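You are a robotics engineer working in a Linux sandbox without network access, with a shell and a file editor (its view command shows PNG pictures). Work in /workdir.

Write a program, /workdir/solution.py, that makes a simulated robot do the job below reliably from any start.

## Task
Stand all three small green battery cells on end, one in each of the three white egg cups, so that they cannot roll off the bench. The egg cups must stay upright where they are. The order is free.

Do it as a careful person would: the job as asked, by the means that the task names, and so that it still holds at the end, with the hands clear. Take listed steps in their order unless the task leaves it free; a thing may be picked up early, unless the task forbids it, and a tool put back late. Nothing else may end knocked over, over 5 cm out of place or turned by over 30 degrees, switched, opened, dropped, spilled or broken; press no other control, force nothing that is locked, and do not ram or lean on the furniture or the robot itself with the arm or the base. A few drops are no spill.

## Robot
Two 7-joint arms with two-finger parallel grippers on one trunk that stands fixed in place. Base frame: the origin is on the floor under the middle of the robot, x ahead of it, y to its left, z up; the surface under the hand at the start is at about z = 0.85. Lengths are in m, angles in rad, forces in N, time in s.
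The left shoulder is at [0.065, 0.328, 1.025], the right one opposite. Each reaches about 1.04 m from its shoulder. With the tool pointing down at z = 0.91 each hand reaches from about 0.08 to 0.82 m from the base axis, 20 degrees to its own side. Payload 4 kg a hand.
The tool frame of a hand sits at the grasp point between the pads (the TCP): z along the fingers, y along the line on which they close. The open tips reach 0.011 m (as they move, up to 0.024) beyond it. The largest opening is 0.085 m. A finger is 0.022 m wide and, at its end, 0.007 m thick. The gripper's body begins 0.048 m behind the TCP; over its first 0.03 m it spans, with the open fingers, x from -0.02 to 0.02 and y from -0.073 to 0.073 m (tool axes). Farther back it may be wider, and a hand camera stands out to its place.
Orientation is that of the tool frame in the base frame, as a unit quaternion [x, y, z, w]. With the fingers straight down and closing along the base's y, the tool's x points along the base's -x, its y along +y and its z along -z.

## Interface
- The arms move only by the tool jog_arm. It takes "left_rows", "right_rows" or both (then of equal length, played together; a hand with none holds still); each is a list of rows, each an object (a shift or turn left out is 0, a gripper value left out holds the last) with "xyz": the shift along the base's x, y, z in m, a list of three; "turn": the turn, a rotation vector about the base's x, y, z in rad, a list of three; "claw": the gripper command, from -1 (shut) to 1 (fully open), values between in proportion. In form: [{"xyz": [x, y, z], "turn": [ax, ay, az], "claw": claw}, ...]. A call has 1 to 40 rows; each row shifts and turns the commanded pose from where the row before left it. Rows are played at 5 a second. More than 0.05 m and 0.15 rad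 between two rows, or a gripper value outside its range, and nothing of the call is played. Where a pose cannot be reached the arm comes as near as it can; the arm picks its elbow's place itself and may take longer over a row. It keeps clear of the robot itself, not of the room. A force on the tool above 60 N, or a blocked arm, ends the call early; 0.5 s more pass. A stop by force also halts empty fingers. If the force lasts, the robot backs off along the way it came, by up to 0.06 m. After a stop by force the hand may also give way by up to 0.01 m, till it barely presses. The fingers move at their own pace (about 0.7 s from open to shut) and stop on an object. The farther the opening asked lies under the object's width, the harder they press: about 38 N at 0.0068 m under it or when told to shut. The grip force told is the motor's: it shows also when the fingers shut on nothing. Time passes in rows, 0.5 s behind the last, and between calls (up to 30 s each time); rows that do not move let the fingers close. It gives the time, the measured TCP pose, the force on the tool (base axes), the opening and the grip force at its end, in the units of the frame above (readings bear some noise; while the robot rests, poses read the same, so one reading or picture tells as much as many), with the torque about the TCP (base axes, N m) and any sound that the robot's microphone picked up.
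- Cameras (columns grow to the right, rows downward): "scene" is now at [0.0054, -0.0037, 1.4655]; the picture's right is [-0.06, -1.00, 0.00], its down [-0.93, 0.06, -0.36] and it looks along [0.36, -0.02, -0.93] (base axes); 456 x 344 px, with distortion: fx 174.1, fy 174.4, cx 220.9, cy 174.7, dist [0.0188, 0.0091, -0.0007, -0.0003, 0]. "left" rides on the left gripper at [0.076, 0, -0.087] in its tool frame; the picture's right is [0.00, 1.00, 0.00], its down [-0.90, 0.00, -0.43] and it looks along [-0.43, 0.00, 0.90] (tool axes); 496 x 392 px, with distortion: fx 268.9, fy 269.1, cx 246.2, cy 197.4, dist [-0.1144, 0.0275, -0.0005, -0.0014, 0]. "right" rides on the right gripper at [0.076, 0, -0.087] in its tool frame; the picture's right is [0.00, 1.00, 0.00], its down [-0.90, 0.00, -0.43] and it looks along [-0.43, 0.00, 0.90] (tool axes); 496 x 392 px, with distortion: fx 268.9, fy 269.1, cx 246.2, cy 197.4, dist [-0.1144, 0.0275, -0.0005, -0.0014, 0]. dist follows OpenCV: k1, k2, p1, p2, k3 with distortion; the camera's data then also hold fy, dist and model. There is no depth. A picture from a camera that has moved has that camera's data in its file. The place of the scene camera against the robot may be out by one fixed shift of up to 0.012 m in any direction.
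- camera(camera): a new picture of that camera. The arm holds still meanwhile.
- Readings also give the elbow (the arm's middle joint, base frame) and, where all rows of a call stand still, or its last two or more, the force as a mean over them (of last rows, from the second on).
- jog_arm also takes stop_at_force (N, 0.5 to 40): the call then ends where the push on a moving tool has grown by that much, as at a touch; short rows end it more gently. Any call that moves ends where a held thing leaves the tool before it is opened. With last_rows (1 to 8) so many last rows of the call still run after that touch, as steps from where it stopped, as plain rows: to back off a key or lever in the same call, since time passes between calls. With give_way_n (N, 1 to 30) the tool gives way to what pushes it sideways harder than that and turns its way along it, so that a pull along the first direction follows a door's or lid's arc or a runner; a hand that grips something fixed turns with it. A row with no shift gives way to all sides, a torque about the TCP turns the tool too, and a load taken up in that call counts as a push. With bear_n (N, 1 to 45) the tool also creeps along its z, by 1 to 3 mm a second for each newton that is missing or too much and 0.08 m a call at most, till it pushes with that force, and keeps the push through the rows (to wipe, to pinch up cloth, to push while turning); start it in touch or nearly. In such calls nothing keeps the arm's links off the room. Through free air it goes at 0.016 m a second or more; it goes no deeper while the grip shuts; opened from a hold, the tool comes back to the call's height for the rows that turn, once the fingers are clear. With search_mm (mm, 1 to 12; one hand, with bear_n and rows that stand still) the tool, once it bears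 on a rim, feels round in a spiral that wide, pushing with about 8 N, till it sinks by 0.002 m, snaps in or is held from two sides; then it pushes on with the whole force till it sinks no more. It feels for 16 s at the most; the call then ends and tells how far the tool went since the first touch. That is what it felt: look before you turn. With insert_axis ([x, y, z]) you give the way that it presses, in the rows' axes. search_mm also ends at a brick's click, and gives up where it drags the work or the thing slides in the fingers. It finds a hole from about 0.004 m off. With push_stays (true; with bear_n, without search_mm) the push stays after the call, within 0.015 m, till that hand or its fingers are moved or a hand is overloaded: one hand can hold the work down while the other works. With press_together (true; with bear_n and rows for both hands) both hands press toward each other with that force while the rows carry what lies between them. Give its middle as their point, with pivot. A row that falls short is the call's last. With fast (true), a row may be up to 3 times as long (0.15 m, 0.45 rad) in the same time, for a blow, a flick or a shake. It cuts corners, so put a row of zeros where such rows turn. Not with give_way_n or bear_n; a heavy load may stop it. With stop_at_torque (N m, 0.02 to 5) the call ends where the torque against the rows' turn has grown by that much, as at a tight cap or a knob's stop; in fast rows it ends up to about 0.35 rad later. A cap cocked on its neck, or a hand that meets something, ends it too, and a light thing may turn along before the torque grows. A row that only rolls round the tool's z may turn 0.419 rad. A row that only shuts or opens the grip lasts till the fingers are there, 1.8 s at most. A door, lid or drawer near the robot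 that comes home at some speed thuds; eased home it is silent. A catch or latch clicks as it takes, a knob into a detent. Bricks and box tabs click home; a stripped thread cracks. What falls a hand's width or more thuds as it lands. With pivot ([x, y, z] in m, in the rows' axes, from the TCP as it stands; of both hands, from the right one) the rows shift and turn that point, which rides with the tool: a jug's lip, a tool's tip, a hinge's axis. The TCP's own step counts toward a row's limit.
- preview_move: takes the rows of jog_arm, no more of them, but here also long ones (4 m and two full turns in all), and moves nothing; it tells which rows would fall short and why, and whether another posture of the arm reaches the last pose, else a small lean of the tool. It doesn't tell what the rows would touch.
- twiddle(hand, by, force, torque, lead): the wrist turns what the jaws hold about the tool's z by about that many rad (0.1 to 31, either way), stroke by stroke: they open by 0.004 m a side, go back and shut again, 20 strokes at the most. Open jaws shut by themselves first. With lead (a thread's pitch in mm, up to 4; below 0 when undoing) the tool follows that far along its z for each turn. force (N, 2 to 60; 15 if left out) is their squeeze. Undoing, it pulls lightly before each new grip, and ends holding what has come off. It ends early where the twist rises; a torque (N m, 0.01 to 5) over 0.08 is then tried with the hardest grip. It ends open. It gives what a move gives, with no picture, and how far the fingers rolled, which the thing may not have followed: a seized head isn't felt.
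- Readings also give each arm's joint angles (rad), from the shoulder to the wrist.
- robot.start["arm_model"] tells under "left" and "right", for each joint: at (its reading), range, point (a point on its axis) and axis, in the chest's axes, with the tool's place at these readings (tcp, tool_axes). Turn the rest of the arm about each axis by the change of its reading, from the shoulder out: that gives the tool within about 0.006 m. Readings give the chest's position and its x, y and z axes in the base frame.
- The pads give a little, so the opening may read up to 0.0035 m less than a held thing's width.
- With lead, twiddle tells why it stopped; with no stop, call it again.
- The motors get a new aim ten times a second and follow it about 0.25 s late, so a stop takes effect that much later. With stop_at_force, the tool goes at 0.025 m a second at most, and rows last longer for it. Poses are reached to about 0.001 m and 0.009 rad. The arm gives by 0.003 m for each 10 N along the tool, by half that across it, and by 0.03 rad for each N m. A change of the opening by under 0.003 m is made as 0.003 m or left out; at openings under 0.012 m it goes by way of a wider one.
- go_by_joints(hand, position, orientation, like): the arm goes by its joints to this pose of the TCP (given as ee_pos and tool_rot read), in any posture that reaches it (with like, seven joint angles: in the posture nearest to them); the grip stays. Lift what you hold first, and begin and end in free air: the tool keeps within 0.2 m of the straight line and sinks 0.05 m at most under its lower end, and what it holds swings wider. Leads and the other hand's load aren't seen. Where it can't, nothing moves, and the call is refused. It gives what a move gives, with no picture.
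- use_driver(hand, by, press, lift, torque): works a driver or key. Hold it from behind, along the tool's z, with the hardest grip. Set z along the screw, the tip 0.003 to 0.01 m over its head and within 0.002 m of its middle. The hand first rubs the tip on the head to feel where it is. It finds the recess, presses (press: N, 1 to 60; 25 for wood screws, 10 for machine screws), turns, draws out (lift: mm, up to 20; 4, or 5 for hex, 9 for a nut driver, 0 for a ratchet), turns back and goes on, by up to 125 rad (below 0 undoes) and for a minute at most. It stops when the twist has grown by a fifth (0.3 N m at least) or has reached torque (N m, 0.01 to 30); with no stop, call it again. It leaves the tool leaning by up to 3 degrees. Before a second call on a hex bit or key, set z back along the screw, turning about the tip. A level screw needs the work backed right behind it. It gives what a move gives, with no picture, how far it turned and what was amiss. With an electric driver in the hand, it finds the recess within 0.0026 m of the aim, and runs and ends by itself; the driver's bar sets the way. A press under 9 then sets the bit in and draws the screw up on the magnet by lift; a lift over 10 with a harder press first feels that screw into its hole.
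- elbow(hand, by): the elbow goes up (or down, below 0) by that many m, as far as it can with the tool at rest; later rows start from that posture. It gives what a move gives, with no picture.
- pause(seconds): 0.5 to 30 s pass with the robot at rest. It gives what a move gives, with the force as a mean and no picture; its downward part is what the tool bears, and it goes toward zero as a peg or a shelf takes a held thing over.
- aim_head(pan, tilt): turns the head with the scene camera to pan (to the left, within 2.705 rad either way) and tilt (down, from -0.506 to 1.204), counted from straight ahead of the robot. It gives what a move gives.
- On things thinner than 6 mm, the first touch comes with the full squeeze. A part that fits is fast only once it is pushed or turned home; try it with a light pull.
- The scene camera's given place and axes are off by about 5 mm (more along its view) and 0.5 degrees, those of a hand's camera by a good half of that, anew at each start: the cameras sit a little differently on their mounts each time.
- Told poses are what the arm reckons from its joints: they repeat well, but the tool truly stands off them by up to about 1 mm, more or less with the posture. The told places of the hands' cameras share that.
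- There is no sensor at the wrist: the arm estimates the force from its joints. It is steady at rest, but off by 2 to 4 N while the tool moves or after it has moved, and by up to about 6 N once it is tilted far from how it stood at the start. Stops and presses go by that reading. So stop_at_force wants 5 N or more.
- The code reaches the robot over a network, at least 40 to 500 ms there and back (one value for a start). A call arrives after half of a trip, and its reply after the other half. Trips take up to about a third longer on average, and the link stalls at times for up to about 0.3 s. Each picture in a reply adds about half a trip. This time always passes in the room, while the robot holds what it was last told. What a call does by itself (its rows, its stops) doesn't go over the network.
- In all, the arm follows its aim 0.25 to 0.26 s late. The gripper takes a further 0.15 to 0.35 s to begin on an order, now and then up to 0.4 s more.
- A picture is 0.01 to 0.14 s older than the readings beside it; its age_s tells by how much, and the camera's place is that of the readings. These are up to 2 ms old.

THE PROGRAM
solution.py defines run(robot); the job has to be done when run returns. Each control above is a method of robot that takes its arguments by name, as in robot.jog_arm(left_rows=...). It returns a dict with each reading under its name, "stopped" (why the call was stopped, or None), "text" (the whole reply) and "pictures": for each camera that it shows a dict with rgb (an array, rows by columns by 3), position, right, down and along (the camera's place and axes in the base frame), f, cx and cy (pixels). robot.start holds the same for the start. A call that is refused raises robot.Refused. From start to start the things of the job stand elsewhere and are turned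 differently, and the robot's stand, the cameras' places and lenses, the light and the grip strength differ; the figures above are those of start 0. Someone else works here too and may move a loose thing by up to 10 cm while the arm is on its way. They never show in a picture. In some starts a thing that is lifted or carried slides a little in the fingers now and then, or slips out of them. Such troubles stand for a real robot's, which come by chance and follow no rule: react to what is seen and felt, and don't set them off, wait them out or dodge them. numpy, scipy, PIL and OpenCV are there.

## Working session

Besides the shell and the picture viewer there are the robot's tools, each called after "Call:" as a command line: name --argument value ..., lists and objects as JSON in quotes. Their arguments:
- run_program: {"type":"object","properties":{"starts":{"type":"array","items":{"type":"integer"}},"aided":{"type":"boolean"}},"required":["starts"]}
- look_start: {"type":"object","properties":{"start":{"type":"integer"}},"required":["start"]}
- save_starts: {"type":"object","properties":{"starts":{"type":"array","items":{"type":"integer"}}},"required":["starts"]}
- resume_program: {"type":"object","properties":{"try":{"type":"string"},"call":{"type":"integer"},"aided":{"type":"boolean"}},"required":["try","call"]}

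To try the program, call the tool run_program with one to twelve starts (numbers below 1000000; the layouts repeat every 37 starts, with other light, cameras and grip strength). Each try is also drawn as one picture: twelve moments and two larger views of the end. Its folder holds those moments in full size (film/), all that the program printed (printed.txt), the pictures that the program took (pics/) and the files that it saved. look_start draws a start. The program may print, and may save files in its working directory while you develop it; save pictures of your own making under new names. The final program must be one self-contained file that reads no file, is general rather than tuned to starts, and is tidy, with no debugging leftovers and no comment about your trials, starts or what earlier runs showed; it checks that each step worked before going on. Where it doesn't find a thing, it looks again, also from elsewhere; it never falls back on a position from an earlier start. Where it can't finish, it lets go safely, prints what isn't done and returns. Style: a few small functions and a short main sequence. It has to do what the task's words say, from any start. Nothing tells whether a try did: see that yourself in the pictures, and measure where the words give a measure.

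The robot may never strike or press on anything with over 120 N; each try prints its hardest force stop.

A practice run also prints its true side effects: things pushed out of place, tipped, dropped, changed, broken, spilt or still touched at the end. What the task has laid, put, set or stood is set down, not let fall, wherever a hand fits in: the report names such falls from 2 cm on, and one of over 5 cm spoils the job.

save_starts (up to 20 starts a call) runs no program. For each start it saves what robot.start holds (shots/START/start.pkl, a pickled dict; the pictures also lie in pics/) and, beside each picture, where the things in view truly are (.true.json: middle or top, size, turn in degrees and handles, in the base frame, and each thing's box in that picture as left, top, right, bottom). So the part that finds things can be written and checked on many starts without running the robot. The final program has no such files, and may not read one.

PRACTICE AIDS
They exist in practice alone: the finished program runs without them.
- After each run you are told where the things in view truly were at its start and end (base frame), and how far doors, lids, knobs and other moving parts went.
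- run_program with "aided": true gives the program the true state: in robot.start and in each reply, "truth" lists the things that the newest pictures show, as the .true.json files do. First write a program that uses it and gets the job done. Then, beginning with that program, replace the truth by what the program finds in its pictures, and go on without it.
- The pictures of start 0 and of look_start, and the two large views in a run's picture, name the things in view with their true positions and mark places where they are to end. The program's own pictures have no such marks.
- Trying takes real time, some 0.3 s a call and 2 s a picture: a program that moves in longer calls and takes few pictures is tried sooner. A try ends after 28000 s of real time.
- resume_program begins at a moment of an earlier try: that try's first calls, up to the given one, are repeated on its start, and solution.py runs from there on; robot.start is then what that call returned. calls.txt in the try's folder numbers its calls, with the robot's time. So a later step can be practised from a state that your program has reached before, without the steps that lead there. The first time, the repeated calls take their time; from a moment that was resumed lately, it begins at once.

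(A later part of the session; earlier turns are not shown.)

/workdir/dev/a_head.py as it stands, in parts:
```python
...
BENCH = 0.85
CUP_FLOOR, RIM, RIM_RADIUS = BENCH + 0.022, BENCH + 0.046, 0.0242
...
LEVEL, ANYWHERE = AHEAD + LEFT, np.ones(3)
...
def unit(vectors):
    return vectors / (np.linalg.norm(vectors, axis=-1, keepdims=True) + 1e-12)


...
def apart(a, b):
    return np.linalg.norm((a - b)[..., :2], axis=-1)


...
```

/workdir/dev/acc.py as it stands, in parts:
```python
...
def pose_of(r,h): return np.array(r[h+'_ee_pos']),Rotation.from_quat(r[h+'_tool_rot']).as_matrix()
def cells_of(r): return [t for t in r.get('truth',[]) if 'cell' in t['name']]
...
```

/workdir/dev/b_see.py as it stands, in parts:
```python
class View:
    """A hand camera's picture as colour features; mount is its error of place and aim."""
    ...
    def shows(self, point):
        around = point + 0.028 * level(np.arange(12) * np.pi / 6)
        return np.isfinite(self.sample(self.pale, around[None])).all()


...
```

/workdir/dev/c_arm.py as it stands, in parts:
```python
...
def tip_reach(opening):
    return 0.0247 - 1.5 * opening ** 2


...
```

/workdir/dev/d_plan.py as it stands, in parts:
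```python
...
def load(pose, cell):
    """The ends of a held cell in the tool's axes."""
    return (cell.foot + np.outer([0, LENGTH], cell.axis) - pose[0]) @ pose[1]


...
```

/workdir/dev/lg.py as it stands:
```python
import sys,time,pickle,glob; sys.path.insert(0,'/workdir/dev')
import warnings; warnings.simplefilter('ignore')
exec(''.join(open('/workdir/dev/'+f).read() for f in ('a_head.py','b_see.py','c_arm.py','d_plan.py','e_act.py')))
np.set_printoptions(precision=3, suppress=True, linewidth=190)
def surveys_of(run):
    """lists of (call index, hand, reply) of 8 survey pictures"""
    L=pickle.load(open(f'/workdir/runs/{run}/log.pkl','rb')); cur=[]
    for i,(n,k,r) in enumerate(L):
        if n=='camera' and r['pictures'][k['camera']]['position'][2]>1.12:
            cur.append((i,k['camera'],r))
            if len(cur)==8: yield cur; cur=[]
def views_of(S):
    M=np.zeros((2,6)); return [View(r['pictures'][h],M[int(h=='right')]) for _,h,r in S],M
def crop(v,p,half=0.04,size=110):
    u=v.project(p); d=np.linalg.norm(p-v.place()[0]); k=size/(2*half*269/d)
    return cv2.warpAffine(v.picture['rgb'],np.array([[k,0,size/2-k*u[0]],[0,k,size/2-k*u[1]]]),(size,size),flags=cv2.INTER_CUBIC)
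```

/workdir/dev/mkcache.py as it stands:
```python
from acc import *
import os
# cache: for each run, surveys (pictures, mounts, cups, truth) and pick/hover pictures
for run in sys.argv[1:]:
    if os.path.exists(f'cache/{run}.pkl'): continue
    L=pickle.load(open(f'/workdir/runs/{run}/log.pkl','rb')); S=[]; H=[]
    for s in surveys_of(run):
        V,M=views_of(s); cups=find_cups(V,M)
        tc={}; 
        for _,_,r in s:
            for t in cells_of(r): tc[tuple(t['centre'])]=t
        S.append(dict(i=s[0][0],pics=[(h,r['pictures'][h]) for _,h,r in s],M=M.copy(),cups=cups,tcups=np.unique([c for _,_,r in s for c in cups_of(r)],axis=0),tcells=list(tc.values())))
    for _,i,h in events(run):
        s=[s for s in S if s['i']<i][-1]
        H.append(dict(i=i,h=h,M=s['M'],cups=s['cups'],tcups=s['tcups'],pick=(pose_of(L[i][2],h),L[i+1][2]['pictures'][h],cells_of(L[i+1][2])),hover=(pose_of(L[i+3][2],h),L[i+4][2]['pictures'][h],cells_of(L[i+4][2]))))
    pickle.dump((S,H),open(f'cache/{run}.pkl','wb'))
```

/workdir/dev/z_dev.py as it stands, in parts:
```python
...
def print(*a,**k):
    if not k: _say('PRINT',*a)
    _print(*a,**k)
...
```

Call:
run_program --starts '[3,4,8,11,13,14]' --aided true

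```text
start 3: the program ran to its end; ended at 742 s after 366 calls; force stops 0; side effects: none; picture: runs/008_start3/film.png
truly, at the start (base frame, m): rechargeable cell middle [0.41, 0.253, 0.857], turned 2.0 degrees; egg cup top [0.425, 0.166, 0.872], turned -49.0 degrees; rechargeable cell middle [0.361, -0.002, 0.857], turned -73.0 degrees; egg cup top [0.446, -0.086, 0.872], turned 162.0 degrees; rechargeable cell middle [0.322, -0.144, 0.857], turned 143.0 degrees; egg cup top [0.401, -0.177, 0.872], turned 41.0 degrees; egg cup middle [0.425, 0.166, 0.873], turned -49.0 degrees; fruit dryer door middle [0.533, 0.347, 0.985], turned to 0.0 degrees (shut 0.0, open 120.0); churn lid middle [0.597, -0.04, 1.006], turned to -0.0 degrees (shut 0.0, open 100.0); egg cup middle [0.401, -0.177, 0.873], turned 41.0 degrees; rubber bung middle [0.35, -0.26, 0.865], turned -90.0 degrees; egg cup middle [0.446, -0.086, 0.873], turned 162.0 degrees; churn beater middle [0.6, -0.054, 0.95], turned to -0.0 degrees (shut 0.0, open 360.0); churn crank middle [0.6, -0.141, 0.914], turned to -0.0 degrees (shut 0.0, open 360.0); apple ring middle [0.36, 0.306, 0.854], turned -90.0 degrees; stand mixer beater middle [0.59, -0.42, 0.981], turned to 0.0 degrees (shut 0.0, open 180.0)
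truly, at the end (base frame, m): rechargeable cell middle [0.425, 0.164, 0.897], turned 120.0 degrees; egg cup top [0.425, 0.166, 0.872], turned -49.0 degrees; rechargeable cell middle [0.448, -0.089, 0.897], turned 92.0 degrees; egg cup top [0.445, -0.084, 0.872], turned 161.0 degrees; rechargeable cell middle [0.445, -0.17, 0.897], turned -15.0 degrees; egg cup top [0.444, -0.171, 0.872], turned 18.0 degrees; apple ring middle [0.36, 0.54, 0.854], turned -90.0 degrees; new-laid egg middle [0.413, -0.642, 0.891], turned -90.0 degrees; apple ring middle [0.36, 0.462, 0.854], turned -90.0 degrees; freshly filled cherry jar middle [0.35, 0.75, 0.907], turned -90.0 degrees; apple ring middle [0.36, 0.384, 0.854], turned -90.0 degrees; fruit dryer door middle [0.533, 0.347, 0.985], turned to 0.0 degrees (shut 0.0, open 120.0); nest egg tray middle [0.44, -0.72, 0.86], turned -90.0 degrees; stand mixer beater middle [0.59, -0.42, 0.981], turned to 0.0 degrees (shut 0.0, open 180.0); mixer bowl middle [0.59, -0.438, 0.966], turned -90.0 degrees; apple ring middle [0.36, 0.306, 0.854], turned -90.0 degrees
truly, parts that move: fruit dryer door turns from 0 (shut) to 120 (open) degrees: 0 at the start, 0 to 0 on the way, 0 at the end; churn lid turns from 0 (shut) to 100 (open) degrees: -0 at the start, -0 to -0 on the way, -0 at the end; churn beater turns from 0 (shut) to 360 (open) degrees: -0 at the start, -0 to -0 on the way, -0 at the end; churn crank turns from 0 (shut) to 360 (open) degrees: -0 at the start, -0 to -0 on the way, -0 at the end; stand mixer beater turns from 0 (shut) to 180 (open) degrees: 0 at the start, 0 to 0 on the way, 0 at the end; stand mixer head turns from 0 (shut) to 50 (open) degrees: 0 at the start, 0 to 0 on the way, 0 at the end; fruit dryer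 switch turns from 0 (shut) to 36 (open) degrees: -0 at the start, -0 to -0 on the way, -0 at the end; fruit dryer middle tray slides from 0 (shut) to 200 (open) mm: 0 at the start, 0 to 0 on the way, 0 at the end
Trying again: the fingers did not close on the cell
Trying again: the fingers did not close on the cell
Trying again: the fingers did not close on the cell
Trying again: stopped in row 3 (left hand): the held thing left the tool; the commanded pose is now the measured one
All cells stand in their cups.

start 4: the program ran to its end; ended at 794 s after 375 calls; force stops 0; side effects: none; picture: runs/008_start4/film.png
truly, at the start (base frame, m): rechargeable cell middle [0.314, 0.239, 0.857], turned 17.0 degrees; egg cup top [0.382, 0.212, 0.872], turned -50.0 degrees; rechargeable cell middle [0.325, -0.015, 0.857], turned 157.0 degrees; egg cup top [0.387, 0.044, 0.872], turned -36.0 degrees; rechargeable cell middle [0.256, -0.054, 0.857], turned -11.0 degrees; egg cup top [0.259, -0.136, 0.872], turned -41.0 degrees; fruit dryer switch middle [0.481, 0.3, 1.132], turned to -0.0 degrees (shut 0.0, open 36.0); churn lid middle [0.547, 0.01, 1.006], turned to -0.0 degrees (shut 0.0, open 100.0); churn beater middle [0.55, -0.004, 0.95], turned to -0.0 degrees (shut 0.0, open 360.0); churn crank middle [0.55, -0.091, 0.914], turned to -0.0 degrees (shut 0.0, open 360.0); butter churn middle [0.55, 0.01, 0.925], turned -90.0 degrees; fruit dryer door middle [0.483, 0.397, 0.985], turned to 0.0 degrees (shut 0.0, open 120.0); egg cup middle [0.387, 0.044, 0.873], turned -36.0 degrees; rubber bung middle [0.3, -0.21, 0.865], turned -90.0 degrees; egg cup middle [0.259, -0.136, 0.873], turned -41.0 degrees; egg cup middle [0.382, 0.212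, 0.873], turned -50.0 degrees
truly, at the end (base frame, m): rechargeable cell middle [0.384, 0.211, 0.897], turned 119.0 degrees; egg cup top [0.382, 0.212, 0.872], turned -50.0 degrees; rechargeable cell middle [0.388, 0.039, 0.897], turned 75.0 degrees; egg cup top [0.387, 0.044, 0.872], turned -36.0 degrees; rechargeable cell middle [0.257, -0.138, 0.897], turned -151.0 degrees; egg cup top [0.259, -0.136, 0.872], turned -41.0 degrees; new-laid egg middle [0.363, -0.592, 0.891], turned -90.0 degrees; new-laid egg middle [0.363, -0.644, 0.891], turned -90.0 degrees; new-laid egg middle [0.417, -0.592, 0.891], turned -90.0 degrees; apple ring middle [0.31, 0.512, 0.854], turned -90.0 degrees; apple ring middle [0.31, 0.59, 0.854], turned -90.0 degrees; new-laid egg middle [0.417, -0.644, 0.891], turned -90.0 degrees; fruit dryer door middle [0.483, 0.397, 0.985], turned to 0.0 degrees (shut 0.0, open 120.0); new-laid egg middle [0.363, -0.696, 0.891], turned -90.0 degrees; apple ring middle [0.31, 0.434, 0.854], turned -90.0 degrees; nest egg tray middle [0.39, -0.67, 0.86], turned -90.0 degrees
truly, parts that move: fruit dryer switch turns from 0 (shut) to 36 (open) degrees: -0 at the start, -0 to -0 on the way, -0 at the end; churn lid turns from 0 (shut) to 100 (open) degrees: -0 at the start, -0 to -0 on the way, -0 at the end; churn beater turns from 0 (shut) to 360 (open) degrees: -0 at the start, -0 to -0 on the way, -0 at the end; churn crank turns from 0 (shut) to 360 (open) degrees: -0 at the start, -0 to -0 on the way, -0 at the end; fruit dryer door turns from 0 (shut) to 120 (open) degrees: 0 at the start, 0 to 0 on the way, 0 at the end; stand mixer beater turns from 0 (shut) to 180 (open) degrees: 0 at the start, 0 to 0 on the way, 0 at the end;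 stand mixer head turns from 0 (shut) to 50 (open) degrees: 0 at the start, 0 to 0 on the way, 0 at the end; fruit dryer upper tray slides from 0 (shut) to 200 (open) mm: 0 at the start, 0 to 0 on the way, 0 at the end
Trying again: stopped in row 3 (right hand): the held thing left the tool; the commanded pose is now the measured one
Trying again: the hand met something on its way down
All cells stand in their cups.

start 8: the program ran to its end; ended at 596 s after 286 calls; force stops 0; side effects: none; picture: runs/008_start8/film.png
truly, at the start (base frame, m): rechargeable cell middle [0.47, 0.333, 0.857], turned 156.0 degrees; egg cup top [0.5, 0.236, 0.872], turned 152.0 degrees; rechargeable cell middle [0.401, -0.069, 0.857], turned 73.0 degrees; egg cup top [0.514, -0.018, 0.872], turned -28.0 degrees; rechargeable cell middle [0.383, -0.123, 0.857], turned -165.0 degrees; egg cup top [0.468, -0.362, 0.872], turned -36.0 degrees; churn lid middle [0.647, -0.04, 1.006], turned to -0.0 degrees (shut 0.0, open 100.0); rubber bung middle [0.4, -0.26, 0.865], turned -90.0 degrees; fruit dryer door middle [0.583, 0.347, 0.985], turned to 0.0 degrees (shut 0.0, open 120.0); egg cup middle [0.5, 0.236, 0.873], turned 152.0 degrees; churn beater middle [0.65, -0.054, 0.95], turned to -0.0 degrees (shut 0.0, open 360.0); churn crank middle [0.65, -0.141, 0.914], turned to -0.0 degrees (shut 0.0, open 360.0); egg cup middle [0.514, -0.018, 0.873], turned -28.0 degrees; apple ring middle [0.41, 0.306, 0.854], turned -90.0 degrees; egg cup middle [0.468, -0.362, 0.873], turned -36.0 degrees; butter churn middle [0.65, -0.04, 0.925], turned -90.0 degrees
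truly, at the end (base frame, m): rechargeable cell middle [0.498, 0.235, 0.897], turned -106.0 degrees; egg cup top [0.5, 0.236, 0.872], turned 152.0 degrees; rechargeable cell middle [0.512, -0.019, 0.897], turned 90.0 degrees; egg cup top [0.514, -0.018, 0.872], turned -28.0 degrees; rechargeable cell middle [0.469, -0.362, 0.897], turned 84.0 degrees; egg cup top [0.469, -0.362, 0.872], turned -35.0 degrees; apple ring middle [0.41, 0.54, 0.854], turned -90.0 degrees; new-laid egg middle [0.463, -0.642, 0.891], turned -90.0 degrees; apple ring middle [0.41, 0.462, 0.854], turned -90.0 degrees; freshly filled cherry jar middle [0.4, 0.75, 0.907], turned -90.0 degrees; new-laid egg middle [0.463, -0.694, 0.891], turned -90.0 degrees; apple ring middle [0.41, 0.384, 0.854], turned -90.0 degrees; new-laid egg middle [0.517, -0.642, 0.891], turned -90.0 degrees; new-laid egg middle [0.463, -0.746, 0.891], turned -90.0 degrees; new-laid egg middle [0.517, -0.694, 0.891], turned -90.0 degrees; egg cup middle [0.469, -0.362, 0.873], turned -35.0 degrees
truly, parts that move: churn lid turns from 0 (shut) to 100 (open) degrees: -0 at the start, -0 to -0 on the way, -0 at the end; fruit dryer door turns from 0 (shut) to 120 (open) degrees: 0 at the start, 0 to 0 on the way, 0 at the end; churn beater turns from 0 (shut) to 360 (open) degrees: -0 at the start, -0 to -0 on the way, -0 at the end; churn crank turns from 0 (shut) to 360 (open) degrees: -0 at the start, -0 to -0 on the way, -0 at the end; stand mixer beater turns from 0 (shut) to 180 (open) degrees: 0 at the start, 0 to 0 on the way, 0 at the end; stand mixer head turns from 0 (shut) to 50 (open) degrees: 0 at the start, 0 to 0 on the way, 0 at the end; fruit dryer middle tray slides from 0 (shut) to 200 (open)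 mm: 0 at the start, 0 to 0 on the way, 0 at the end; fruit dryer upper tray slides from 0 (shut) to 200 (open) mm: 0 at the start, 0 to 0 on the way, 0 at the end
Trying again: stopped in row 3 (right hand): the held thing left the tool; the commanded pose is now the measured one
Trying again: stopped in row 1 (right hand): the held thing left the tool; the commanded pose is now the measured one
All cells stand in their cups.

start 11: the program ran to its end; ended at 756 s after 409 calls; force stops 0; side effects: none; picture: runs/008_start11/film.png
truly, at the start (base frame, m): rechargeable cell middle [0.366, 0.18, 0.857], turned 23.0 degrees; egg cup top [0.406, 0.249, 0.872], turned -158.0 degrees; rechargeable cell middle [0.345, 0.04, 0.857], turned 19.0 degrees; egg cup top [0.402, -0.014, 0.872], turned -12.0 degrees; rechargeable cell middle [0.341, -0.092, 0.857], turned -60.0 degrees; egg cup top [0.272, -0.059, 0.872], turned -176.0 degrees; fruit dryer door middle [0.483, 0.397, 0.985], turned to 0.0 degrees (shut 0.0, open 120.0); egg cup middle [0.406, 0.249, 0.873], turned -158.0 degrees; churn lid middle [0.547, 0.01, 1.006], turned to -0.0 degrees (shut 0.0, open 100.0); churn beater middle [0.55, -0.004, 0.95], turned to -0.0 degrees (shut 0.0, open 360.0); egg cup middle [0.402, -0.014, 0.873], turned -12.0 degrees; churn crank middle [0.55, -0.091, 0.914], turned to -0.0 degrees (shut 0.0, open 360.0); egg cup middle [0.272, -0.059, 0.873], turned -176.0 degrees; fruit dryer upper tray middle [0.635, 0.4, 1.044], slid to 0.0 (shut 0.0, open 0.2); fruit dryer middle [0.64, 0.4, 1.005], turned -90.0 degrees; apple ring middle [0.31, 0.356, 0.854], turned -90.0 degrees
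truly, at the end (base frame, m): rechargeable cell middle [0.407, 0.249, 0.897], turned -180.0 degrees; egg cup top [0.406, 0.249, 0.872], turned -158.0 degrees; rechargeable cell middle [0.393, -0.012, 0.894], turned 94.0 degrees; egg cup top [0.401, -0.014, 0.872], turned -12.0 degrees; rechargeable cell middle [0.272, -0.057, 0.897], turned 59.0 degrees; egg cup top [0.272, -0.059, 0.872], turned -176.0 degrees; new-laid egg middle [0.363, -0.592, 0.891], turned -90.0 degrees; new-laid egg middle [0.363, -0.644, 0.891], turned -90.0 degrees; apple ring middle [0.31, 0.512, 0.854], turned -90.0 degrees; apple ring middle [0.31, 0.59, 0.854], turned -90.0 degrees; new-laid egg middle [0.417, -0.592, 0.891], turned -90.0 degrees; fruit dryer door middle [0.483, 0.397, 0.985], turned to 0.0 degrees (shut 0.0, open 120.0); new-laid egg middle [0.417, -0.644, 0.891], turned -90.0 degrees; new-laid egg middle [0.363, -0.696, 0.891], turned -90.0 degrees; apple ring middle [0.31, 0.434, 0.854], turned -90.0 degrees; new-laid egg middle [0.417, -0.696, 0.891], turned -90.0 degrees
truly, parts that move: fruit dryer door turns from 0 (shut) to 120 (open) degrees: 0 at the start, 0 to 0 on the way, 0 at the end; churn lid turns from 0 (shut) to 100 (open) degrees: -0 at the start, -0 to -0 on the way, -0 at the end; churn beater turns from 0 (shut) to 360 (open) degrees: -0 at the start, -0 to -0 on the way, -0 at the end; churn crank turns from 0 (shut) to 360 (open) degrees: -0 at the start, -0 to -0 on the way, -0 at the end; fruit dryer upper tray slides from 0 (shut) to 200 (open) mm: 0 at the start, 0 to 0 on the way, 0 at the end; stand mixer beater turns from 0 (shut) to 180 (open) degrees: 0 at the start, 0 to 0 on the way, 0 at the end; stand mixer head turns from 0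 (shut) to 50 (open) degrees: 0 at the start, 0 to 0 on the way, 0 at the end; fruit dryer switch turns from 0 (shut) to 36 (open) degrees: -0 at the start, -0 to -0 on the way, -0 at the end
Trying again: stopped in row 13 (left hand): the held thing left the tool; the commanded pose is now the measured one
Trying again: the hand met something on its way down
Trying again: stopped in row 3 (left hand): the held thing left the tool; the commanded pose is now the measured one
Trying again: stopped in row 3 (left hand): the held thing left the tool; the commanded pose is now the measured one
All cells stand in their cups.

start 13: the program ran to its end; ended at 753 s after 392 calls; force stops 0; side effects: none; picture: runs/008_start13/film.png
truly, at the start (base frame, m): rechargeable cell middle [0.45, 0.258, 0.857], turned -28.0 degrees; egg cup top [0.306, 0.167, 0.872], turned 156.0 degrees; rechargeable cell middle [0.395, -0.035, 0.857], turned -89.0 degrees; egg cup top [0.469, 0.014, 0.872], turned -166.0 degrees; rechargeable cell middle [0.359, -0.07, 0.857], turned -77.0 degrees; egg cup top [0.419, -0.182, 0.872], turned 159.0 degrees; fruit dryer door middle [0.533, 0.347, 0.985], turned to 0.0 degrees (shut 0.0, open 120.0); churn lid middle [0.597, -0.04, 1.006], turned to -0.0 degrees (shut 0.0, open 100.0); egg cup middle [0.306, 0.167, 0.873], turned 156.0 degrees; churn beater middle [0.6, -0.054, 0.95], turned to -0.0 degrees (shut 0.0, open 360.0); egg cup middle [0.419, -0.182, 0.873], turned 159.0 degrees; apple ring middle [0.36, 0.306, 0.854], turned -90.0 degrees; churn crank middle [0.6, -0.141, 0.914], turned to -0.0 degrees (shut 0.0, open 360.0); egg cup middle [0.469, 0.014, 0.873], turned -166.0 degrees; rubber bung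 middle [0.35, -0.26, 0.865], turned -90.0 degrees; fruit dryer upper tray middle [0.685, 0.35, 1.044], slid to 0.0 (shut 0.0, open 0.2)
truly, at the end (base frame, m): rechargeable cell middle [0.305, 0.168, 0.897], turned -165.0 degrees; egg cup top [0.306, 0.167, 0.872], turned 156.0 degrees; rechargeable cell middle [0.474, 0.011, 0.897], turned 120.0 degrees; egg cup top [0.469, 0.014, 0.872], turned -166.0 degrees; rechargeable cell middle [0.417, -0.183, 0.897], turned -16.0 degrees; egg cup top [0.419, -0.182, 0.872], turned 159.0 degrees; apple ring middle [0.36, 0.54, 0.854], turned -90.0 degrees; new-laid egg middle [0.413, -0.642, 0.891], turned -90.0 degrees; apple ring middle [0.36, 0.462, 0.854], turned -90.0 degrees; freshly filled cherry jar middle [0.35, 0.75, 0.907], turned -90.0 degrees; apple ring middle [0.36, 0.384, 0.854], turned -90.0 degrees; fruit dryer door middle [0.533, 0.347, 0.985], turned to 0.0 degrees (shut 0.0, open 120.0); nest egg tray middle [0.44, -0.72, 0.86], turned -90.0 degrees; stand mixer beater middle [0.59, -0.42, 0.981], turned to 0.0 degrees (shut 0.0, open 180.0); mixer bowl middle [0.59, -0.438, 0.966], turned -90.0 degrees; apple ring middle [0.36, 0.306, 0.854], turned -90.0 degrees
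truly, parts that move: fruit dryer door turns from 0 (shut) to 120 (open) degrees: 0 at the start, 0 to 0 on the way, 0 at the end; churn lid turns from 0 (shut) to 100 (open) degrees: -0 at the start, -0 to -0 on the way, -0 at the end; churn beater turns from 0 (shut) to 360 (open) degrees: -0 at the start, -0 to -0 on the way, -0 at the end; churn crank turns from 0 (shut) to 360 (open) degrees: -0 at the start, -0 to -0 on the way, -0 at the end; fruit dryer upper tray slides from 0 (shut) to 200 (open) mm: 0 at the start, 0 to 0 on the way, 0 at the end; stand mixer beater turns from 0 (shut) to 180 (open) degrees: 0 at the start, 0 to 0 on the way, 0 at the end; stand mixer head turns from 0 (shut) to 50 (open) degrees: 0 at the start, 0 to 0 on the way, 0 at the end; fruit dryer switch turns from 0 (shut) to 36 (open) degrees: -0 at the start, -0 to -0 on the way, -0 at the end
Trying again: stopped in row 3 (left hand): the held thing left the tool; the commanded pose is now the measured one
Trying again: stopped in row 3 (right hand): the held thing left the tool; the commanded pose is now the measured one
Trying again: stopped in row 3 (right hand): the held thing left the tool; the commanded pose is now the measured one
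Trying again: stopped in row 3 (right hand): the held thing left the tool; the commanded pose is now the measured one
Trying again: stopped in row 3 (left hand): the held thing left the tool; the commanded pose is now the measured one
All cells stand in their cups.

start 14: the program ran to its end; ended at 897 s after 429 calls; force stops 0; side effects: none; picture: runs/008_start14/film.png
truly, at the start (base frame, m): rechargeable cell middle [0.44, 0.273, 0.857], turned -85.0 degrees; egg cup top [0.359, 0.175, 0.872], turned -88.0 degrees; rechargeable cell middle [0.369, -0.017, 0.857], turned 71.0 degrees; egg cup top [0.353, -0.086, 0.872], turned -175.0 degrees; rechargeable cell middle [0.294, -0.174, 0.857], turned 20.0 degrees; egg cup top [0.387, -0.242, 0.872], turned 49.0 degrees; fruit dryer switch middle [0.531, 0.2, 1.132], turned to -0.0 degrees (shut 0.0, open 36.0); fruit dryer door middle [0.533, 0.297, 0.985], turned to 0.0 degrees (shut 0.0, open 120.0); churn lid middle [0.597, -0.09, 1.006], turned to -0.0 degrees (shut 0.0, open 100.0); egg cup middle [0.359, 0.175, 0.873], turned -88.0 degrees; egg cup middle [0.387, -0.242, 0.873], turned 49.0 degrees; churn beater middle [0.6, -0.104, 0.95], turned to -0.0 degrees (shut 0.0, open 360.0); fruit dryer upper tray middle [0.685, 0.3, 1.044], slid to 0.0 (shut 0.0, open 0.2); churn crank middle [0.6, -0.191, 0.914], turned to -0.0 degrees (shut 0.0, open 360.0); apple ring middle [0.36, 0.256, 0.854], turned -90.0 degrees; fruit dryer middle [0.69, 0.3, 1.005], turned -90.0 degrees
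truly, at the end (base frame, m): rechargeable cell middle [0.359, 0.179, 0.897], turned 44.0 degrees; egg cup top [0.36, 0.177, 0.872], turned -88.0 degrees; rechargeable cell middle [0.354, -0.086, 0.897], turned -180.0 degrees; egg cup top [0.353, -0.086, 0.872], turned -175.0 degrees; rechargeable cell middle [0.403, -0.263, 0.897], turned 121.0 degrees; egg cup top [0.403, -0.263, 0.872], turned 61.0 degrees; freshly filled cherry jar middle [0.35, 0.7, 0.907], turned -90.0 degrees; apple ring middle [0.36, 0.49, 0.854], turned -90.0 degrees; new-laid egg middle [0.413, -0.692, 0.891], turned -90.0 degrees; apple ring middle [0.36, 0.412, 0.854], turned -90.0 degrees; new-laid egg middle [0.467, -0.692, 0.891], turned -90.0 degrees; new-laid egg middle [0.413, -0.744, 0.891], turned -90.0 degrees; stand mixer beater middle [0.59, -0.47, 0.981], turned to 0.0 degrees (shut 0.0, open 180.0); apple ring middle [0.36, 0.334, 0.854], turned -90.0 degrees; mixer bowl middle [0.59, -0.488, 0.966], turned -90.0 degrees; new-laid egg middle [0.467, -0.744, 0.891], turned -90.0 degrees
truly, parts that move: fruit dryer switch turns from 0 (shut) to 36 (open) degrees: -0 at the start, -0 to -0 on the way, -0 at the end; fruit dryer door turns from 0 (shut) to 120 (open) degrees: 0 at the start, 0 to 0 on the way, 0 at the end; churn lid turns from 0 (shut) to 100 (open) degrees: -0 at the start, -0 to -0 on the way, -0 at the end; churn beater turns from 0 (shut) to 360 (open) degrees: -0 at the start, -0 to -0 on the way, -0 at the end; fruit dryer upper tray slides from 0 (shut) to 200 (open) mm: 0 at the start, 0 to 0 on the way, 0 at the end; churn crank turns from 0 (shut) to 360 (open) degrees: -0 at the start, -0 to -0 on the way, -0 at the end; stand mixer beater turns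 from 0 (shut) to 180 (open) degrees: 0 at the start, 0 to 0 on the way, 0 at the end; fruit dryer middle tray slides from 0 (shut) to 200 (open) mm: 0 at the start, 0 to 0 on the way, 0 at the end
Trying again: the fingers did not close on the cell
Trying again: the fingers did not close on the cell
Trying again: the fingers did not close on the cell
Trying again: the hand met something on its way down
All cells stand in their cups.
```

```bash
cd /workdir/runs; cat > ../dev/show.sh <<'E'
for r in "$@"; do echo == $r; grep -v 'preview\|aim_at_cup\|sticks_out\|pick_up\|PRINT.*stopped' /workdir/runs/$r/dev.txt | sed 's/^\[\([0-9]*\) [0-9]*\]/\1/; s/; the commanded.*//; s/Trying again: //; s/ open 0\.0/ o/; s/ cost / /; s/ cell / /' | awk '/ lower /{printf " [%s]",$3; next}{printf "\n%s",$0}' | cut -c1-190; echo; done
E
bash ../dev/show.sh 008_start3 008_start13 008_start14
```

```text
== 008_start3

18 survey 411,249,857@272/0(e4 t0) 360,-3,857@197/0(e2 t0) 323,-144,857@52/0(e1 t0)
19 plan left 0.0 UP o24 360,-3,857@197/0 tilt 45 az 197 -> 445,-87,897@0/90 az 180 [-0.3]
25 EXPERIMENT tilt [0.3]
47 survey 445,-90,897@0/90(e3 t90) 411,249,857@273/0(e4 t0) 323,-144,857@52/0(e1 t0)
51 plan left 7.9 move o24 323,-144,857@52/0 tilt 15 az 52 -> 365,-90,857@180/0 az 180 [-0.1] [3.3]
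79 survey 446,-90,897@0/90(e3 t90) 411,249,857@272/0(e4 t0) 365,-91,857@180/0(e2 t0)
80 plan left 0.5 UP o24 365,-91,857@180/0 tilt 35 az 180 -> 400,-178,897@0/90 az 164 [-0.7]
86 EXPERIMENT drop
108 survey 446,-90,897@0/90(e2 t90) 390,-182,894@199/44(e18 t44) 411,249,857@272/0(e4 t0)
114 plan left 12.0 move o24 390,-182,894@199/44 tilt 47 az 151 -> 365,-90,857@199/0 az 199 [0.5]
125 PRINT the fingers did not close on the cell
138 survey 445,-90,897@0/90(e3 t90) 395,-183,894@199/44(e18 t47) 411,249,857@272/0(e4 t0)
142 plan right 13.4 move o24 395,-183,894@199/44 tilt 57 az 128 -> 365,-60,857@180/0 az 180 [0.7]
151 PRINT the fingers did not close on the cell
164 survey 445,-91,897@0/90(e3 t90) 422,-176,894@189/44(e15 t67) 411,249,857@272/0(e4 t0)
168 plan right 13.9 move o24 422,-176,894@189/44 tilt 62 az 151 -> 445,0,857@180/0 az 180 [0.3]
177 PRINT the fingers did not close on the cell
190 survey 445,-91,897@0/90(e3 t90) 438,-182,894@270/44(e5 t69) 411,249,857@271/0(e4 t0)
194 plan left 13.3 move o24 438,-182,894@270/44 tilt 57 az 198 -> 365,-180,857@180/0 az 180 [-0.3] [1.7]
221 survey 445,-90,897@0/90(e3 t90) 411,249,857@273/0(e4 t0) 367,-180,857@180/0(e1 t0)
222 plan left 0.5 UP o24 367,-180,857@180/0 tilt 35 az 180 -> 443,-171,897@0/90 az 164 [0.1]
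228 EXPERIMENT carry
248 survey 445,-90,897@0/90(e3 t90) 411,249,857@273/0(e4 t0) 337,-169,857@140/0(e2 t90)
249 plan right 0.0 UP o24 337,-169,857@140/0 tilt 45 az 140 -> 443,-171,897@0/90 az 164 [-0.1] [2.1]
279 survey 445,-90,897@0/90(e3 t90) 443,-170,897@0/90(e2 t90) 411,249,857@272/0(e4 t0)
281 plan right 13.9 move o64 411,249,857@272/0 tilt 45 az 182 -> 365,30,857@199/0 az 109 [-0.4] [1.3]
309 survey 445,-91,897@0/90(e3 t90) 443,-170,897@0/90(e2 t90) 364,28,857@200/0(e3 t0)
310 plan left 0.0 UP o24 364,28,857@200/0 tilt 45 az 200 -> 424,164,897@0/90 az 210 [-0.3]
318 stopped stopped in row 3 (left hand): the held thing left the tool
337 survey 445,-91,897@0/90(e3 t90) 443,-170,897@0/90(e2 t90) 364,28,857@200/0(e3 t0)
338 plan left 0.0 UP o24 364,28,857@200/0 tilt 45 az 200 -> 424,164,897@0/90 az 210 [-0.3] [1.5]
366 survey 446,-90,897@0/90(e2 t90) 423,161,897@0/90(e4 t90) 443,-170,897@0/90(e2 t90)
366 PRINT All cells stand in their cups.
366 end real 873

== 008_start13

16 survey 450,258,857@242/0(e1 t0) 358,-71,857@193/0(e1 t0) 394,-36,857@181/0(e1 t0)
19 plan left 0.0 UP o24 358,-71,857@193/0 tilt 45 az 193 -> 418,-183,897@0/90 az 164 [-0.8]
25 EXPERIMENT tilt
26 stopped stopped in row 3 (left hand): the held thing left the tool
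45 survey 450,257,857@242/0(e1 t0) 299,-104,857@212/0(e2 t90) 394,-35,857@180/0(e1 t0)
48 plan right 0.5 UP o24 394,-35,857@180/0 tilt 35 az 180 -> 468,13,897@0/90 az 164 [-0.2]
54 EXPERIMENT drop
55 stopped stopped in row 3 (right hand): the held thing left the tool
72 survey 450,257,857@242/0(e1 t0) 299,-104,857@212/0(e2 t90) 319,-41,857@182/0(e2 t135)
75 plan left 0.5 UP o24 299,-104,857@212/0 tilt 35 az 212 -> 418,-183,897@0/90 az 164 [-0.3]
81 EXPERIMENT carry
101 survey 450,257,857@242/0(e1 t0) 319,-41,857@182/0(e2 t135) 312,-116,857@153/0(e2 t90)
104 plan right 0.5 UP o24 312,-116,857@153/0 tilt 35 az 153 -> 418,-183,897@0/90 az 149 [-0.5]
111 stopped stopped in row 3 (right hand): the held thing left the tool
128 survey 450,258,857@242/0(e1 t0) 319,-41,857@182/0(e2 t135) 305,-113,857@151/0(e1 t90)
131 plan right 0.5 UP o24 305,-113,857@151/0 tilt 35 az 151 -> 418,-183,897@0/90 az 120 [-0.3]
138 stopped stopped in row 3 (right hand): the held thing left the tool
155 survey 451,258,857@242/0(e1 t0) 300,-107,857@151/0(e1 t45) 319,-41,857@182/0(e2 t135)
158 plan left 0.5 UP o24 319,-41,857@182/0 tilt 35 az 182 -> 468,13,897@0/90 az 194 [-0.0]
165 stopped stopped in row 3 (left hand): the held thing left the tool
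199 survey 450,258,857@242/0(e1 t0) 300,-106,857@151/0(e1 t45) 301,-42,880@262/87(e5 t90)
207 plan right 10.8 move o42 450,258,857@242/0 tilt 45 az 207 -> 445,240,857@180/0 az 180 [0.0] [1.8]
252 survey 300,-106,857@151/0(e2 t45) 447,241,857@179/0(e1 t0) 301,-42,880@265/87(e5 t90)
254 plan right 0.0 UP o24 447,241,857@179/0 tilt 45 az 179 -> 305,167,897@0/90 az 285 [-0.4] [2.6]
299 survey 302,168,897@0/90(e3 t90) 300,-106,857@151/0(e2 t45) 301,-42,879@263/87(e5 t90)
304 plan left 7.5 move o24 301,-42,879@263/87 tilt 43 az 83 -> 385,-30,857@180/0 az 180 [0.2] [0.3]
331 survey 302,168,897@0/90(e4 t90) 299,-107,857@151/0(e2 t45) 388,-31,857@179/0(e1 t45)
333 plan right 0.5 UP o24 388,-31,857@179/0 tilt 35 az 179 -> 468,13,897@0/90 az 164 [-0.1] [4.3]
361 survey 302,168,897@0/90(e3 t90) 472,11,897@0/90(e2 t90) 299,-107,857@151/0(e2 t45)
362 plan right 0.5 UP o24 299,-107,857@151/0 tilt 35 az 151 -> 418,-183,897@0/90 az 120 [-0.1] [1.9]
392 survey 413,-183,897@0/90(e4 t90) 301,168,897@0/90(e4 t90) 472,10,897@0/90(e2 t90)
392 PRINT All cells stand in their cups.
392 end real 987

== 008_start14

16 survey 371,-17,857@341/0(e2 t0) 440,276,857@185/0(e3 t0) 294,-174,857@291/0(e0 t0)
18 plan right 1.3 UP o24 294,-174,857@291/0 tilt 35 az 291 -> 387,-242,897@0/90 az 135 [-0.0]
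24 EXPERIMENT tilt [-0.7]
46 survey 376,-242,894@180/44(e16 t44) 371,-16,857@340/0(e2 t0) 440,275,857@185/0(e2 t0)
53 plan right 9.3 UP o24 440,275,857@185/0 tilt 35 az 185 -> 358,177,897@0/90 az 164 [-0.1]
59 EXPERIMENT drop
81 survey 370,173,894@340/44(e3 t62) 376,-242,894@180/44(e17 t44) 371,-17,857@341/0(e2 t0)
87 plan right 8.9 move o24 370,173,894@340/44 tilt 1 az 340 -> 365,90,857@180/0 az 180 [0.4] [-0.4]
114 survey 376,-243,894@180/44(e16 t44) 371,-17,857@340/0(e2 t0) 366,89,857@179/0(e2 t45)
115 plan right 1.5 UP o24 366,89,857@179/0 tilt 35 az 179 -> 359,177,897@0/90 az 240 [-0.4]
121 EXPERIMENT carry
143 survey 376,-243,894@180/44(e16 t44) 371,-16,857@341/0(e2 t0) 359,59,857@323/0(e2 t45)
149 plan left 8.8 move o24 359,59,857@323/0 tilt 15 az 143 -> 345,90,857@260/0 az 80 [-0.3] [0.1]
175 survey 376,-242,894@180/44(e17 t44) 371,-17,857@341/0(e3 t0) 345,89,857@259/0(e1 t45)
176 plan left 1.5 UP o24 345,89,857@259/0 tilt 35 az 259 -> 359,178,897@0/90 az 89 [-0.3] [2.4]
204 survey 359,180,897@0/90(e1 t90) 376,-242,894@180/44(e17 t44) 371,-17,857@341/0(e2 t0)
210 plan right 12.8 move o24 376,-242,894@180/44 tilt 47 az 131 -> 405,60,857@180/0 az 180 [-0.1]
219 PRINT the fingers did not close on the cell
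232 survey 359,179,897@0/90(e0 t90) 377,-246,894@180/44(e17 t44) 371,-17,857@341/0(e2 t0)
238 plan right 13.5 move o24 377,-246,894@180/44 tilt 57 az 108 -> 385,60,857@180/0 az 180 [-0.3]
247 PRINT the fingers did not close on the cell
260 survey 359,179,897@0/90(e0 t90) 413,-255,894@29/44(e3 t44) 371,-17,857@340/0(e2 t0)
264 plan right 11.3 move o33 371,-17,857@340/0 tilt 30 az 142 -> 345,0,857@100/0 az 280 [-0.3]
274 PRINT the fingers did not close on the cell
287 survey 359,179,897@0/90(e1 t90) 413,-254,894@29/44(e3 t44) 362,82,857@343/0(e2 t0)
291 plan left 8.8 move o24 362,82,857@343/0 tilt 15 az 163 -> 345,90,857@260/0 az 80 [-0.5] [-0.2]
317 survey 359,179,897@0/90(e0 t90) 413,-255,894@29/44(e3 t44) 345,88,857@259/0(e1 t0)
318 plan right 1.0 UP o24 345,88,857@259/0 tilt 45 az 259 -> 353,-86,897@0/90 az 270 [0.2] [4.0]
346 survey 353,-87,897@0/90(e1 t90) 357,181,897@0/90(e3 t90) 413,-254,894@29/44(e3 t44)
348 plan right 23.9 move o24 413,-254,894@29/44 tilt 46 az 109 -> 363,0,857@180/0 az 180 [6.4]
356 PRINT the hand met something on its way down
369 survey 354,-86,897@0/90(e0 t90) 359,179,897@0/90(e1 t90) 414,-257,894@20/44(e4 t44)
371 plan left 32.7 move o24 414,-257,894@20/44 tilt 25 az 121 -> 385,-180,857@180/0 az 180 [1.7] [0.4]
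398 survey 353,-86,897@0/90(e1 t90) 359,179,897@0/90(e0 t90) 387,-180,857@181/0(e1 t45)
399 plan left 0.0 UP o24 387,-180,857@181/0 tilt 45 az 181 -> 403,-263,897@0/90 az 164 [-0.1] [3.1]
429 survey 353,-86,897@0/90(e1 t90) 358,179,897@0/90(e1 t90) 404,-262,897@0/90(e1 t90)
429 PRINT All cells stand in their cups.
429 end real 1014
```

```bash
cd /workdir/dev; export OMP_NUM_THREADS=1; R=($(cd ../runs; ls -d 008_*)); sed -i 's/^    for _,i,h in events(run):/    for _,i,h in (events(run) if run<"008" else ()):/' mkcache.py; (python mkcache.py ${R[@]:0:3} & python mkcache.py ${R[@]:3}; wait); python t_cupfit.py
```

```text
0.886 -9 1 upright [-0.03 -0.    0.04] ('007_start2', 36) leaning [-0.11 -0.08 -0.08] 247 33
0.886 -9 0 upright [-0.04  0.02  0.07] ('006_start9', 365) leaning [0.03 0.06 0.06] 247 33
0.886 0 1 upright [-0.02  0.01  0.07] ('007_start2', 76) leaning [-0.08 -0.05 -0.04] 247 33
0.886 0 0 upright [-0.04  0.01  0.07] ('006_start9', 365) leaning [0.03 0.05 0.06] 247 33
0.886 0.1 1 upright [-0.    0.01  0.06] ('007_start2', 76) leaning [-0.06 -0.03 -0.03] 247 33
0.886 0.1 0 upright [-0.04  0.01  0.05] ('006_start9', 365) leaning [0.03 0.05 0.06] 247 33
0.893 -9 1 upright [-0.03 -0.    0.07] ('007_start2', 36) leaning [-0.12 -0.    0.01] 247 33
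0.893 -9 0 upright [-0.02  0.02  0.1 ] ('006_start9', 365) leaning [0.07 0.14 0.15] 247 33
0.893 0 1 upright [-0.02  0.01  0.08] ('007_start2', 36) leaning [-0.07  0.04  0.05] 247 33
0.893 0 0 upright [-0.02  0.02  0.1 ] ('006_start9', 365) leaning [0.07 0.12 0.13] 247 33
0.893 0.1 1 upright [0.   0.02 0.07] ('007_start2', 36) leaning [-0.05  0.04  0.05] 247 33
0.893 0.1 0 upright [-0.02  0.01  0.08] ('006_start9', 365) leaning [0.07 0.1  0.1 ] 247 33
```

```bash
cd /workdir/dev; export OMP_NUM_THREADS=1; cat > slips.py <<'E'
from acc import *
for run in sys.argv[1:]:
    L=pickle.load(open(f'/workdir/runs/{run}/log.pkl','rb')); o=[]
    for i,(n,k,r) in enumerate(L):
        for h in ('left','right'):
            if n=='jog_arm' and k.get(h+'_rows')==[{'claw':-1.0}] and r[h+'_opening']>0.005:
                g=pose_of(r,h); cs=[t for l in L[i-4:i] for t in cells_of(l[2])]
                if not cs: continue
                c=min(cs,key=lambda t:np.linalg.norm(t['centre']-g[0]))
                if c['centre'][2]>0.858: continue
                cor=g[0]+g[1]@np.array([0.011*-np.sign(g[1][2,0]),0,tip_reach(r[h+'_opening'])])
                f=unit(g[1][:,2]*LEVEL); al=(c['centre']-cor)@f
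                lost=None
                for j in range(i+1,min(i+9,len(L))):
                    if 'claw' in str(L[j][1]): break
                    if 'left the tool' in str(L[j][2].get('stopped')): lost=(j-i,L[j][2]['stopped'][11:17],'z%.0f'%((L[j][2][h+'_ee_pos'][2]-g[0][2])*1000)); break
                o.append('%s%d t%d h%.1f a%.0f o%.1f F%.0f%s'%(h[0],i+1,round(np.degrees(np.arccos(-g[1][2,2]))),(cor[2]-BENCH)*1000,al*1000,r[h+'_opening']*1000,r[h+'_finger_force'],' LOST%s'%(lost,) if lost else ''))
    print(run,' | '.join(o))
E
python slips.py $(cd ../runs; ls -d 008_* 007_start1 007_start17 007_start7)
cat > t_in.py <<'E'
from acc import *
rows=[]
for run,k,near in (('008_start3',3,(0.401,-0.177)),('008_start14',2,(0.387,-0.242)),('008_start14',2,(0.359,0.175)),('008_start11',-1,(0.401,-0.014))):
    s=pickle.load(open(f'cache/{run}.pkl','rb'))[0][k]
    V=[View(p,s['M'][int(h=='right')]) for h,p in s['pics']]
    p=np.r_[near,RIM]; V=[v for v in V if v.shows(p)]
    print(min(s['tcells'],key=lambda t:apart(np.array(t['centre']),p)),min(s['tcups'],key=lambda t:apart(t,p))*1000)
    a=[crop(v,p,0.04,160) for v in V]
    rows.append(np.hstack(a+[a[0]*0]*(8-len(a))))
cv2.imwrite('m.png',np.vstack(rows)[...,::-1])
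E
python t_in.py
```

```text
007_start1 r51 t55 h0.1 a16 o13.6 F38 | r89 t30 h0.1 a7 o13.6 F37 | r119 t35 h0.4 a22 o13.6 F38 | l158 t45 h0.1 a5 o13.6 F37 | l188 t45 h0.2 a19 o13.6 F38
007_start17 r34 t30 h1.1 a4 o49.9 F25 | l64 t35 h0.3 a21 o13.6 F25 | l95 t35 h0.5 a25 o13.6 F22 | l126 t35 h0.4 a22 o13.6 F25 | l157 t35 h0.5 a25 o13.6 F24 LOST(7, 'row 8 ', 'z44')
007_start7 l23 t35 h-0.4 a22 o13.6 F42 | l58 t15 h0.6 a10 o13.6 F42 | l88 t45 h0.4 a16 o13.6 F42 | r119 t30 h0.5 a4 o13.6 F42 | l147 t35 h0.4 a20 o13.6 F42
008_start11 r32 t45 h1.5 a1 o50.0 F38 | l62 t55 h1.1 a15 o13.6 F38 LOST(2, 'row 13', 'z111') | r102 t30 h0.8 a4 o50.0 F38 | l156 t35 h0.7 a19 o13.6 F38 | r186 t30 h1.3 a4 o50.0 F38 | l213 t45 h1.0 a18 o13.6 F37 LOST(1, 'row 3 ', 'z83') | r264 t30 h1.4 a4 o50.0 F38 LOST(3, 'row 16', 'z11') | l298 t30 h0.7 a4 o13.6 F38 LOST(1, 'row 3 ', 'z83') | r324 t35 h0.7 a20 o13.6 F38 | r360 t15 h0.7 a10 o13.6 F38 | r387 t35 h0.6 a20 o13.6 F38
008_start13 l25 t45 h1.5 a18 o13.6 F22 LOST(1, 'row 3 ', 'z83') | r54 t35 h0.8 a20 o13.6 F23 LOST(1, 'row 3 ', 'z84') | l81 t35 h0.8 a20 o13.6 F23 | r110 t35 h0.5 a20 o13.6 F23 LOST(1, 'row 3 ', 'z83') | r137 t35 h0.7 a20 o13.6 F23 LOST(1, 'row 3 ', 'z83') | l164 t35 h0.9 a21 o13.6 F23 LOST(1, 'row 3 ', 'z84') | r213 t45 h1.2 a2 o13.6 F23 | r260 t45 h0.7 a18 o13.6 F22 | r339 t35 h1.0 a20 o13.6 F23 | r368 t35 h1.0 a21 o13.6 F22
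008_start14 r24 t35 h1.1 a20 o13.7 F38 | r59 t35 h0.6 a20 o13.7 F39 | r121 t35 h1.4 a21 o13.7 F39 | l155 t15 h0.8 a11 o13.7 F38 | l182 t35 h1.0 a18 o13.7 F39 | l297 t15 h0.8 a10 o13.7 F39 | r324 t45 h1.1 a19 o13.7 F39 | l405 t45 h1.4 a18 o13.7 F39
008_start3 l25 t45 h0.8 a17 o13.7 F33 | l57 t15 h1.0 a11 o13.7 F33 | l86 t35 h1.2 a19 o13.7 F33 | l228 t35 h1.2 a19 o13.7 F33 | r255 t45 h1.1 a17 o13.7 F33 | r287 t45 h0.9 a-0 o49.9 F32 | l316 t45 h1.0 a18 o13.7 F33 LOST(2, 'row 3 ', 'z86') | l344 t45 h1.6 a18 o13.7 F33
008_start4 l32 t15 h1.1 a11 o13.6 F29 | r80 t30 h0.6 a5 o13.6 F30 | r107 t35 h1.0 a20 o13.6 F30 | l145 t30 h1.0 a3 o50.0 F29 | r174 t35 h0.8 a21 o13.6 F30 LOST(1, 'row 3 ', 'z83') | r201 t35 h1.6 a21 o13.6 F30 | r241 t30 h1.3 a5 o13.6 F30 | l268 t45 h1.2 a16 o13.6 F30 | r299 t30 h0.9 a4 o50.0 F30 | l351 t35 h0.9 a18 o13.6 F29
008_start8 r29 t35 h0.8 a20 o13.6 F38 | r63 t30 h1.0 a2 o13.6 F38 | r90 t45 h1.1 a18 o13.6 F38 LOST(1, 'row 3 ', 'z83') | l121 t15 h0.8 a11 o13.6 F38 | l150 t45 h0.9 a19 o13.6 F38 | r177 t35 h0.8 a19 o13.6 F38 | l209 t15 h1.6 a10 o13.6 F38 | l238 t45 h1.3 a20 o13.6 F38
{'name': 'rechargeable cell', 'centre': [0.408, -0.18, 0.894], 'size': [0.013, 0.05, 0.013], 'yaw': 84.0, 'tilt': 44, 'foot_top_z': [0.871, 0.916]} [ 401. -177.  896.]
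{'name': 'rechargeable cell', 'centre': [0.391, -0.249, 0.894], 'size': [0.013, 0.05, 0.013], 'yaw': 49.0, 'tilt': 44, 'foot_top_z': [0.872, 0.917]} [ 387. -242.  896.]
{'name': 'rechargeable cell', 'centre': [0.367, 0.171, 0.894], 'size': [0.013, 0.05, 0.013], 'yaw': 121.0, 'tilt': 62, 'foot_top_z': [0.87, 0.919]} [360. 175. 896.]
{'name': 'rechargeable cell', 'centre': [0.393, -0.012, 0.894], 'size': [0.013, 0.05, 0.013], 'yaw': 94.0, 'tilt': 135, 'foot_top_z': [0.871, 0.917]} [401. -14. 896.]
```

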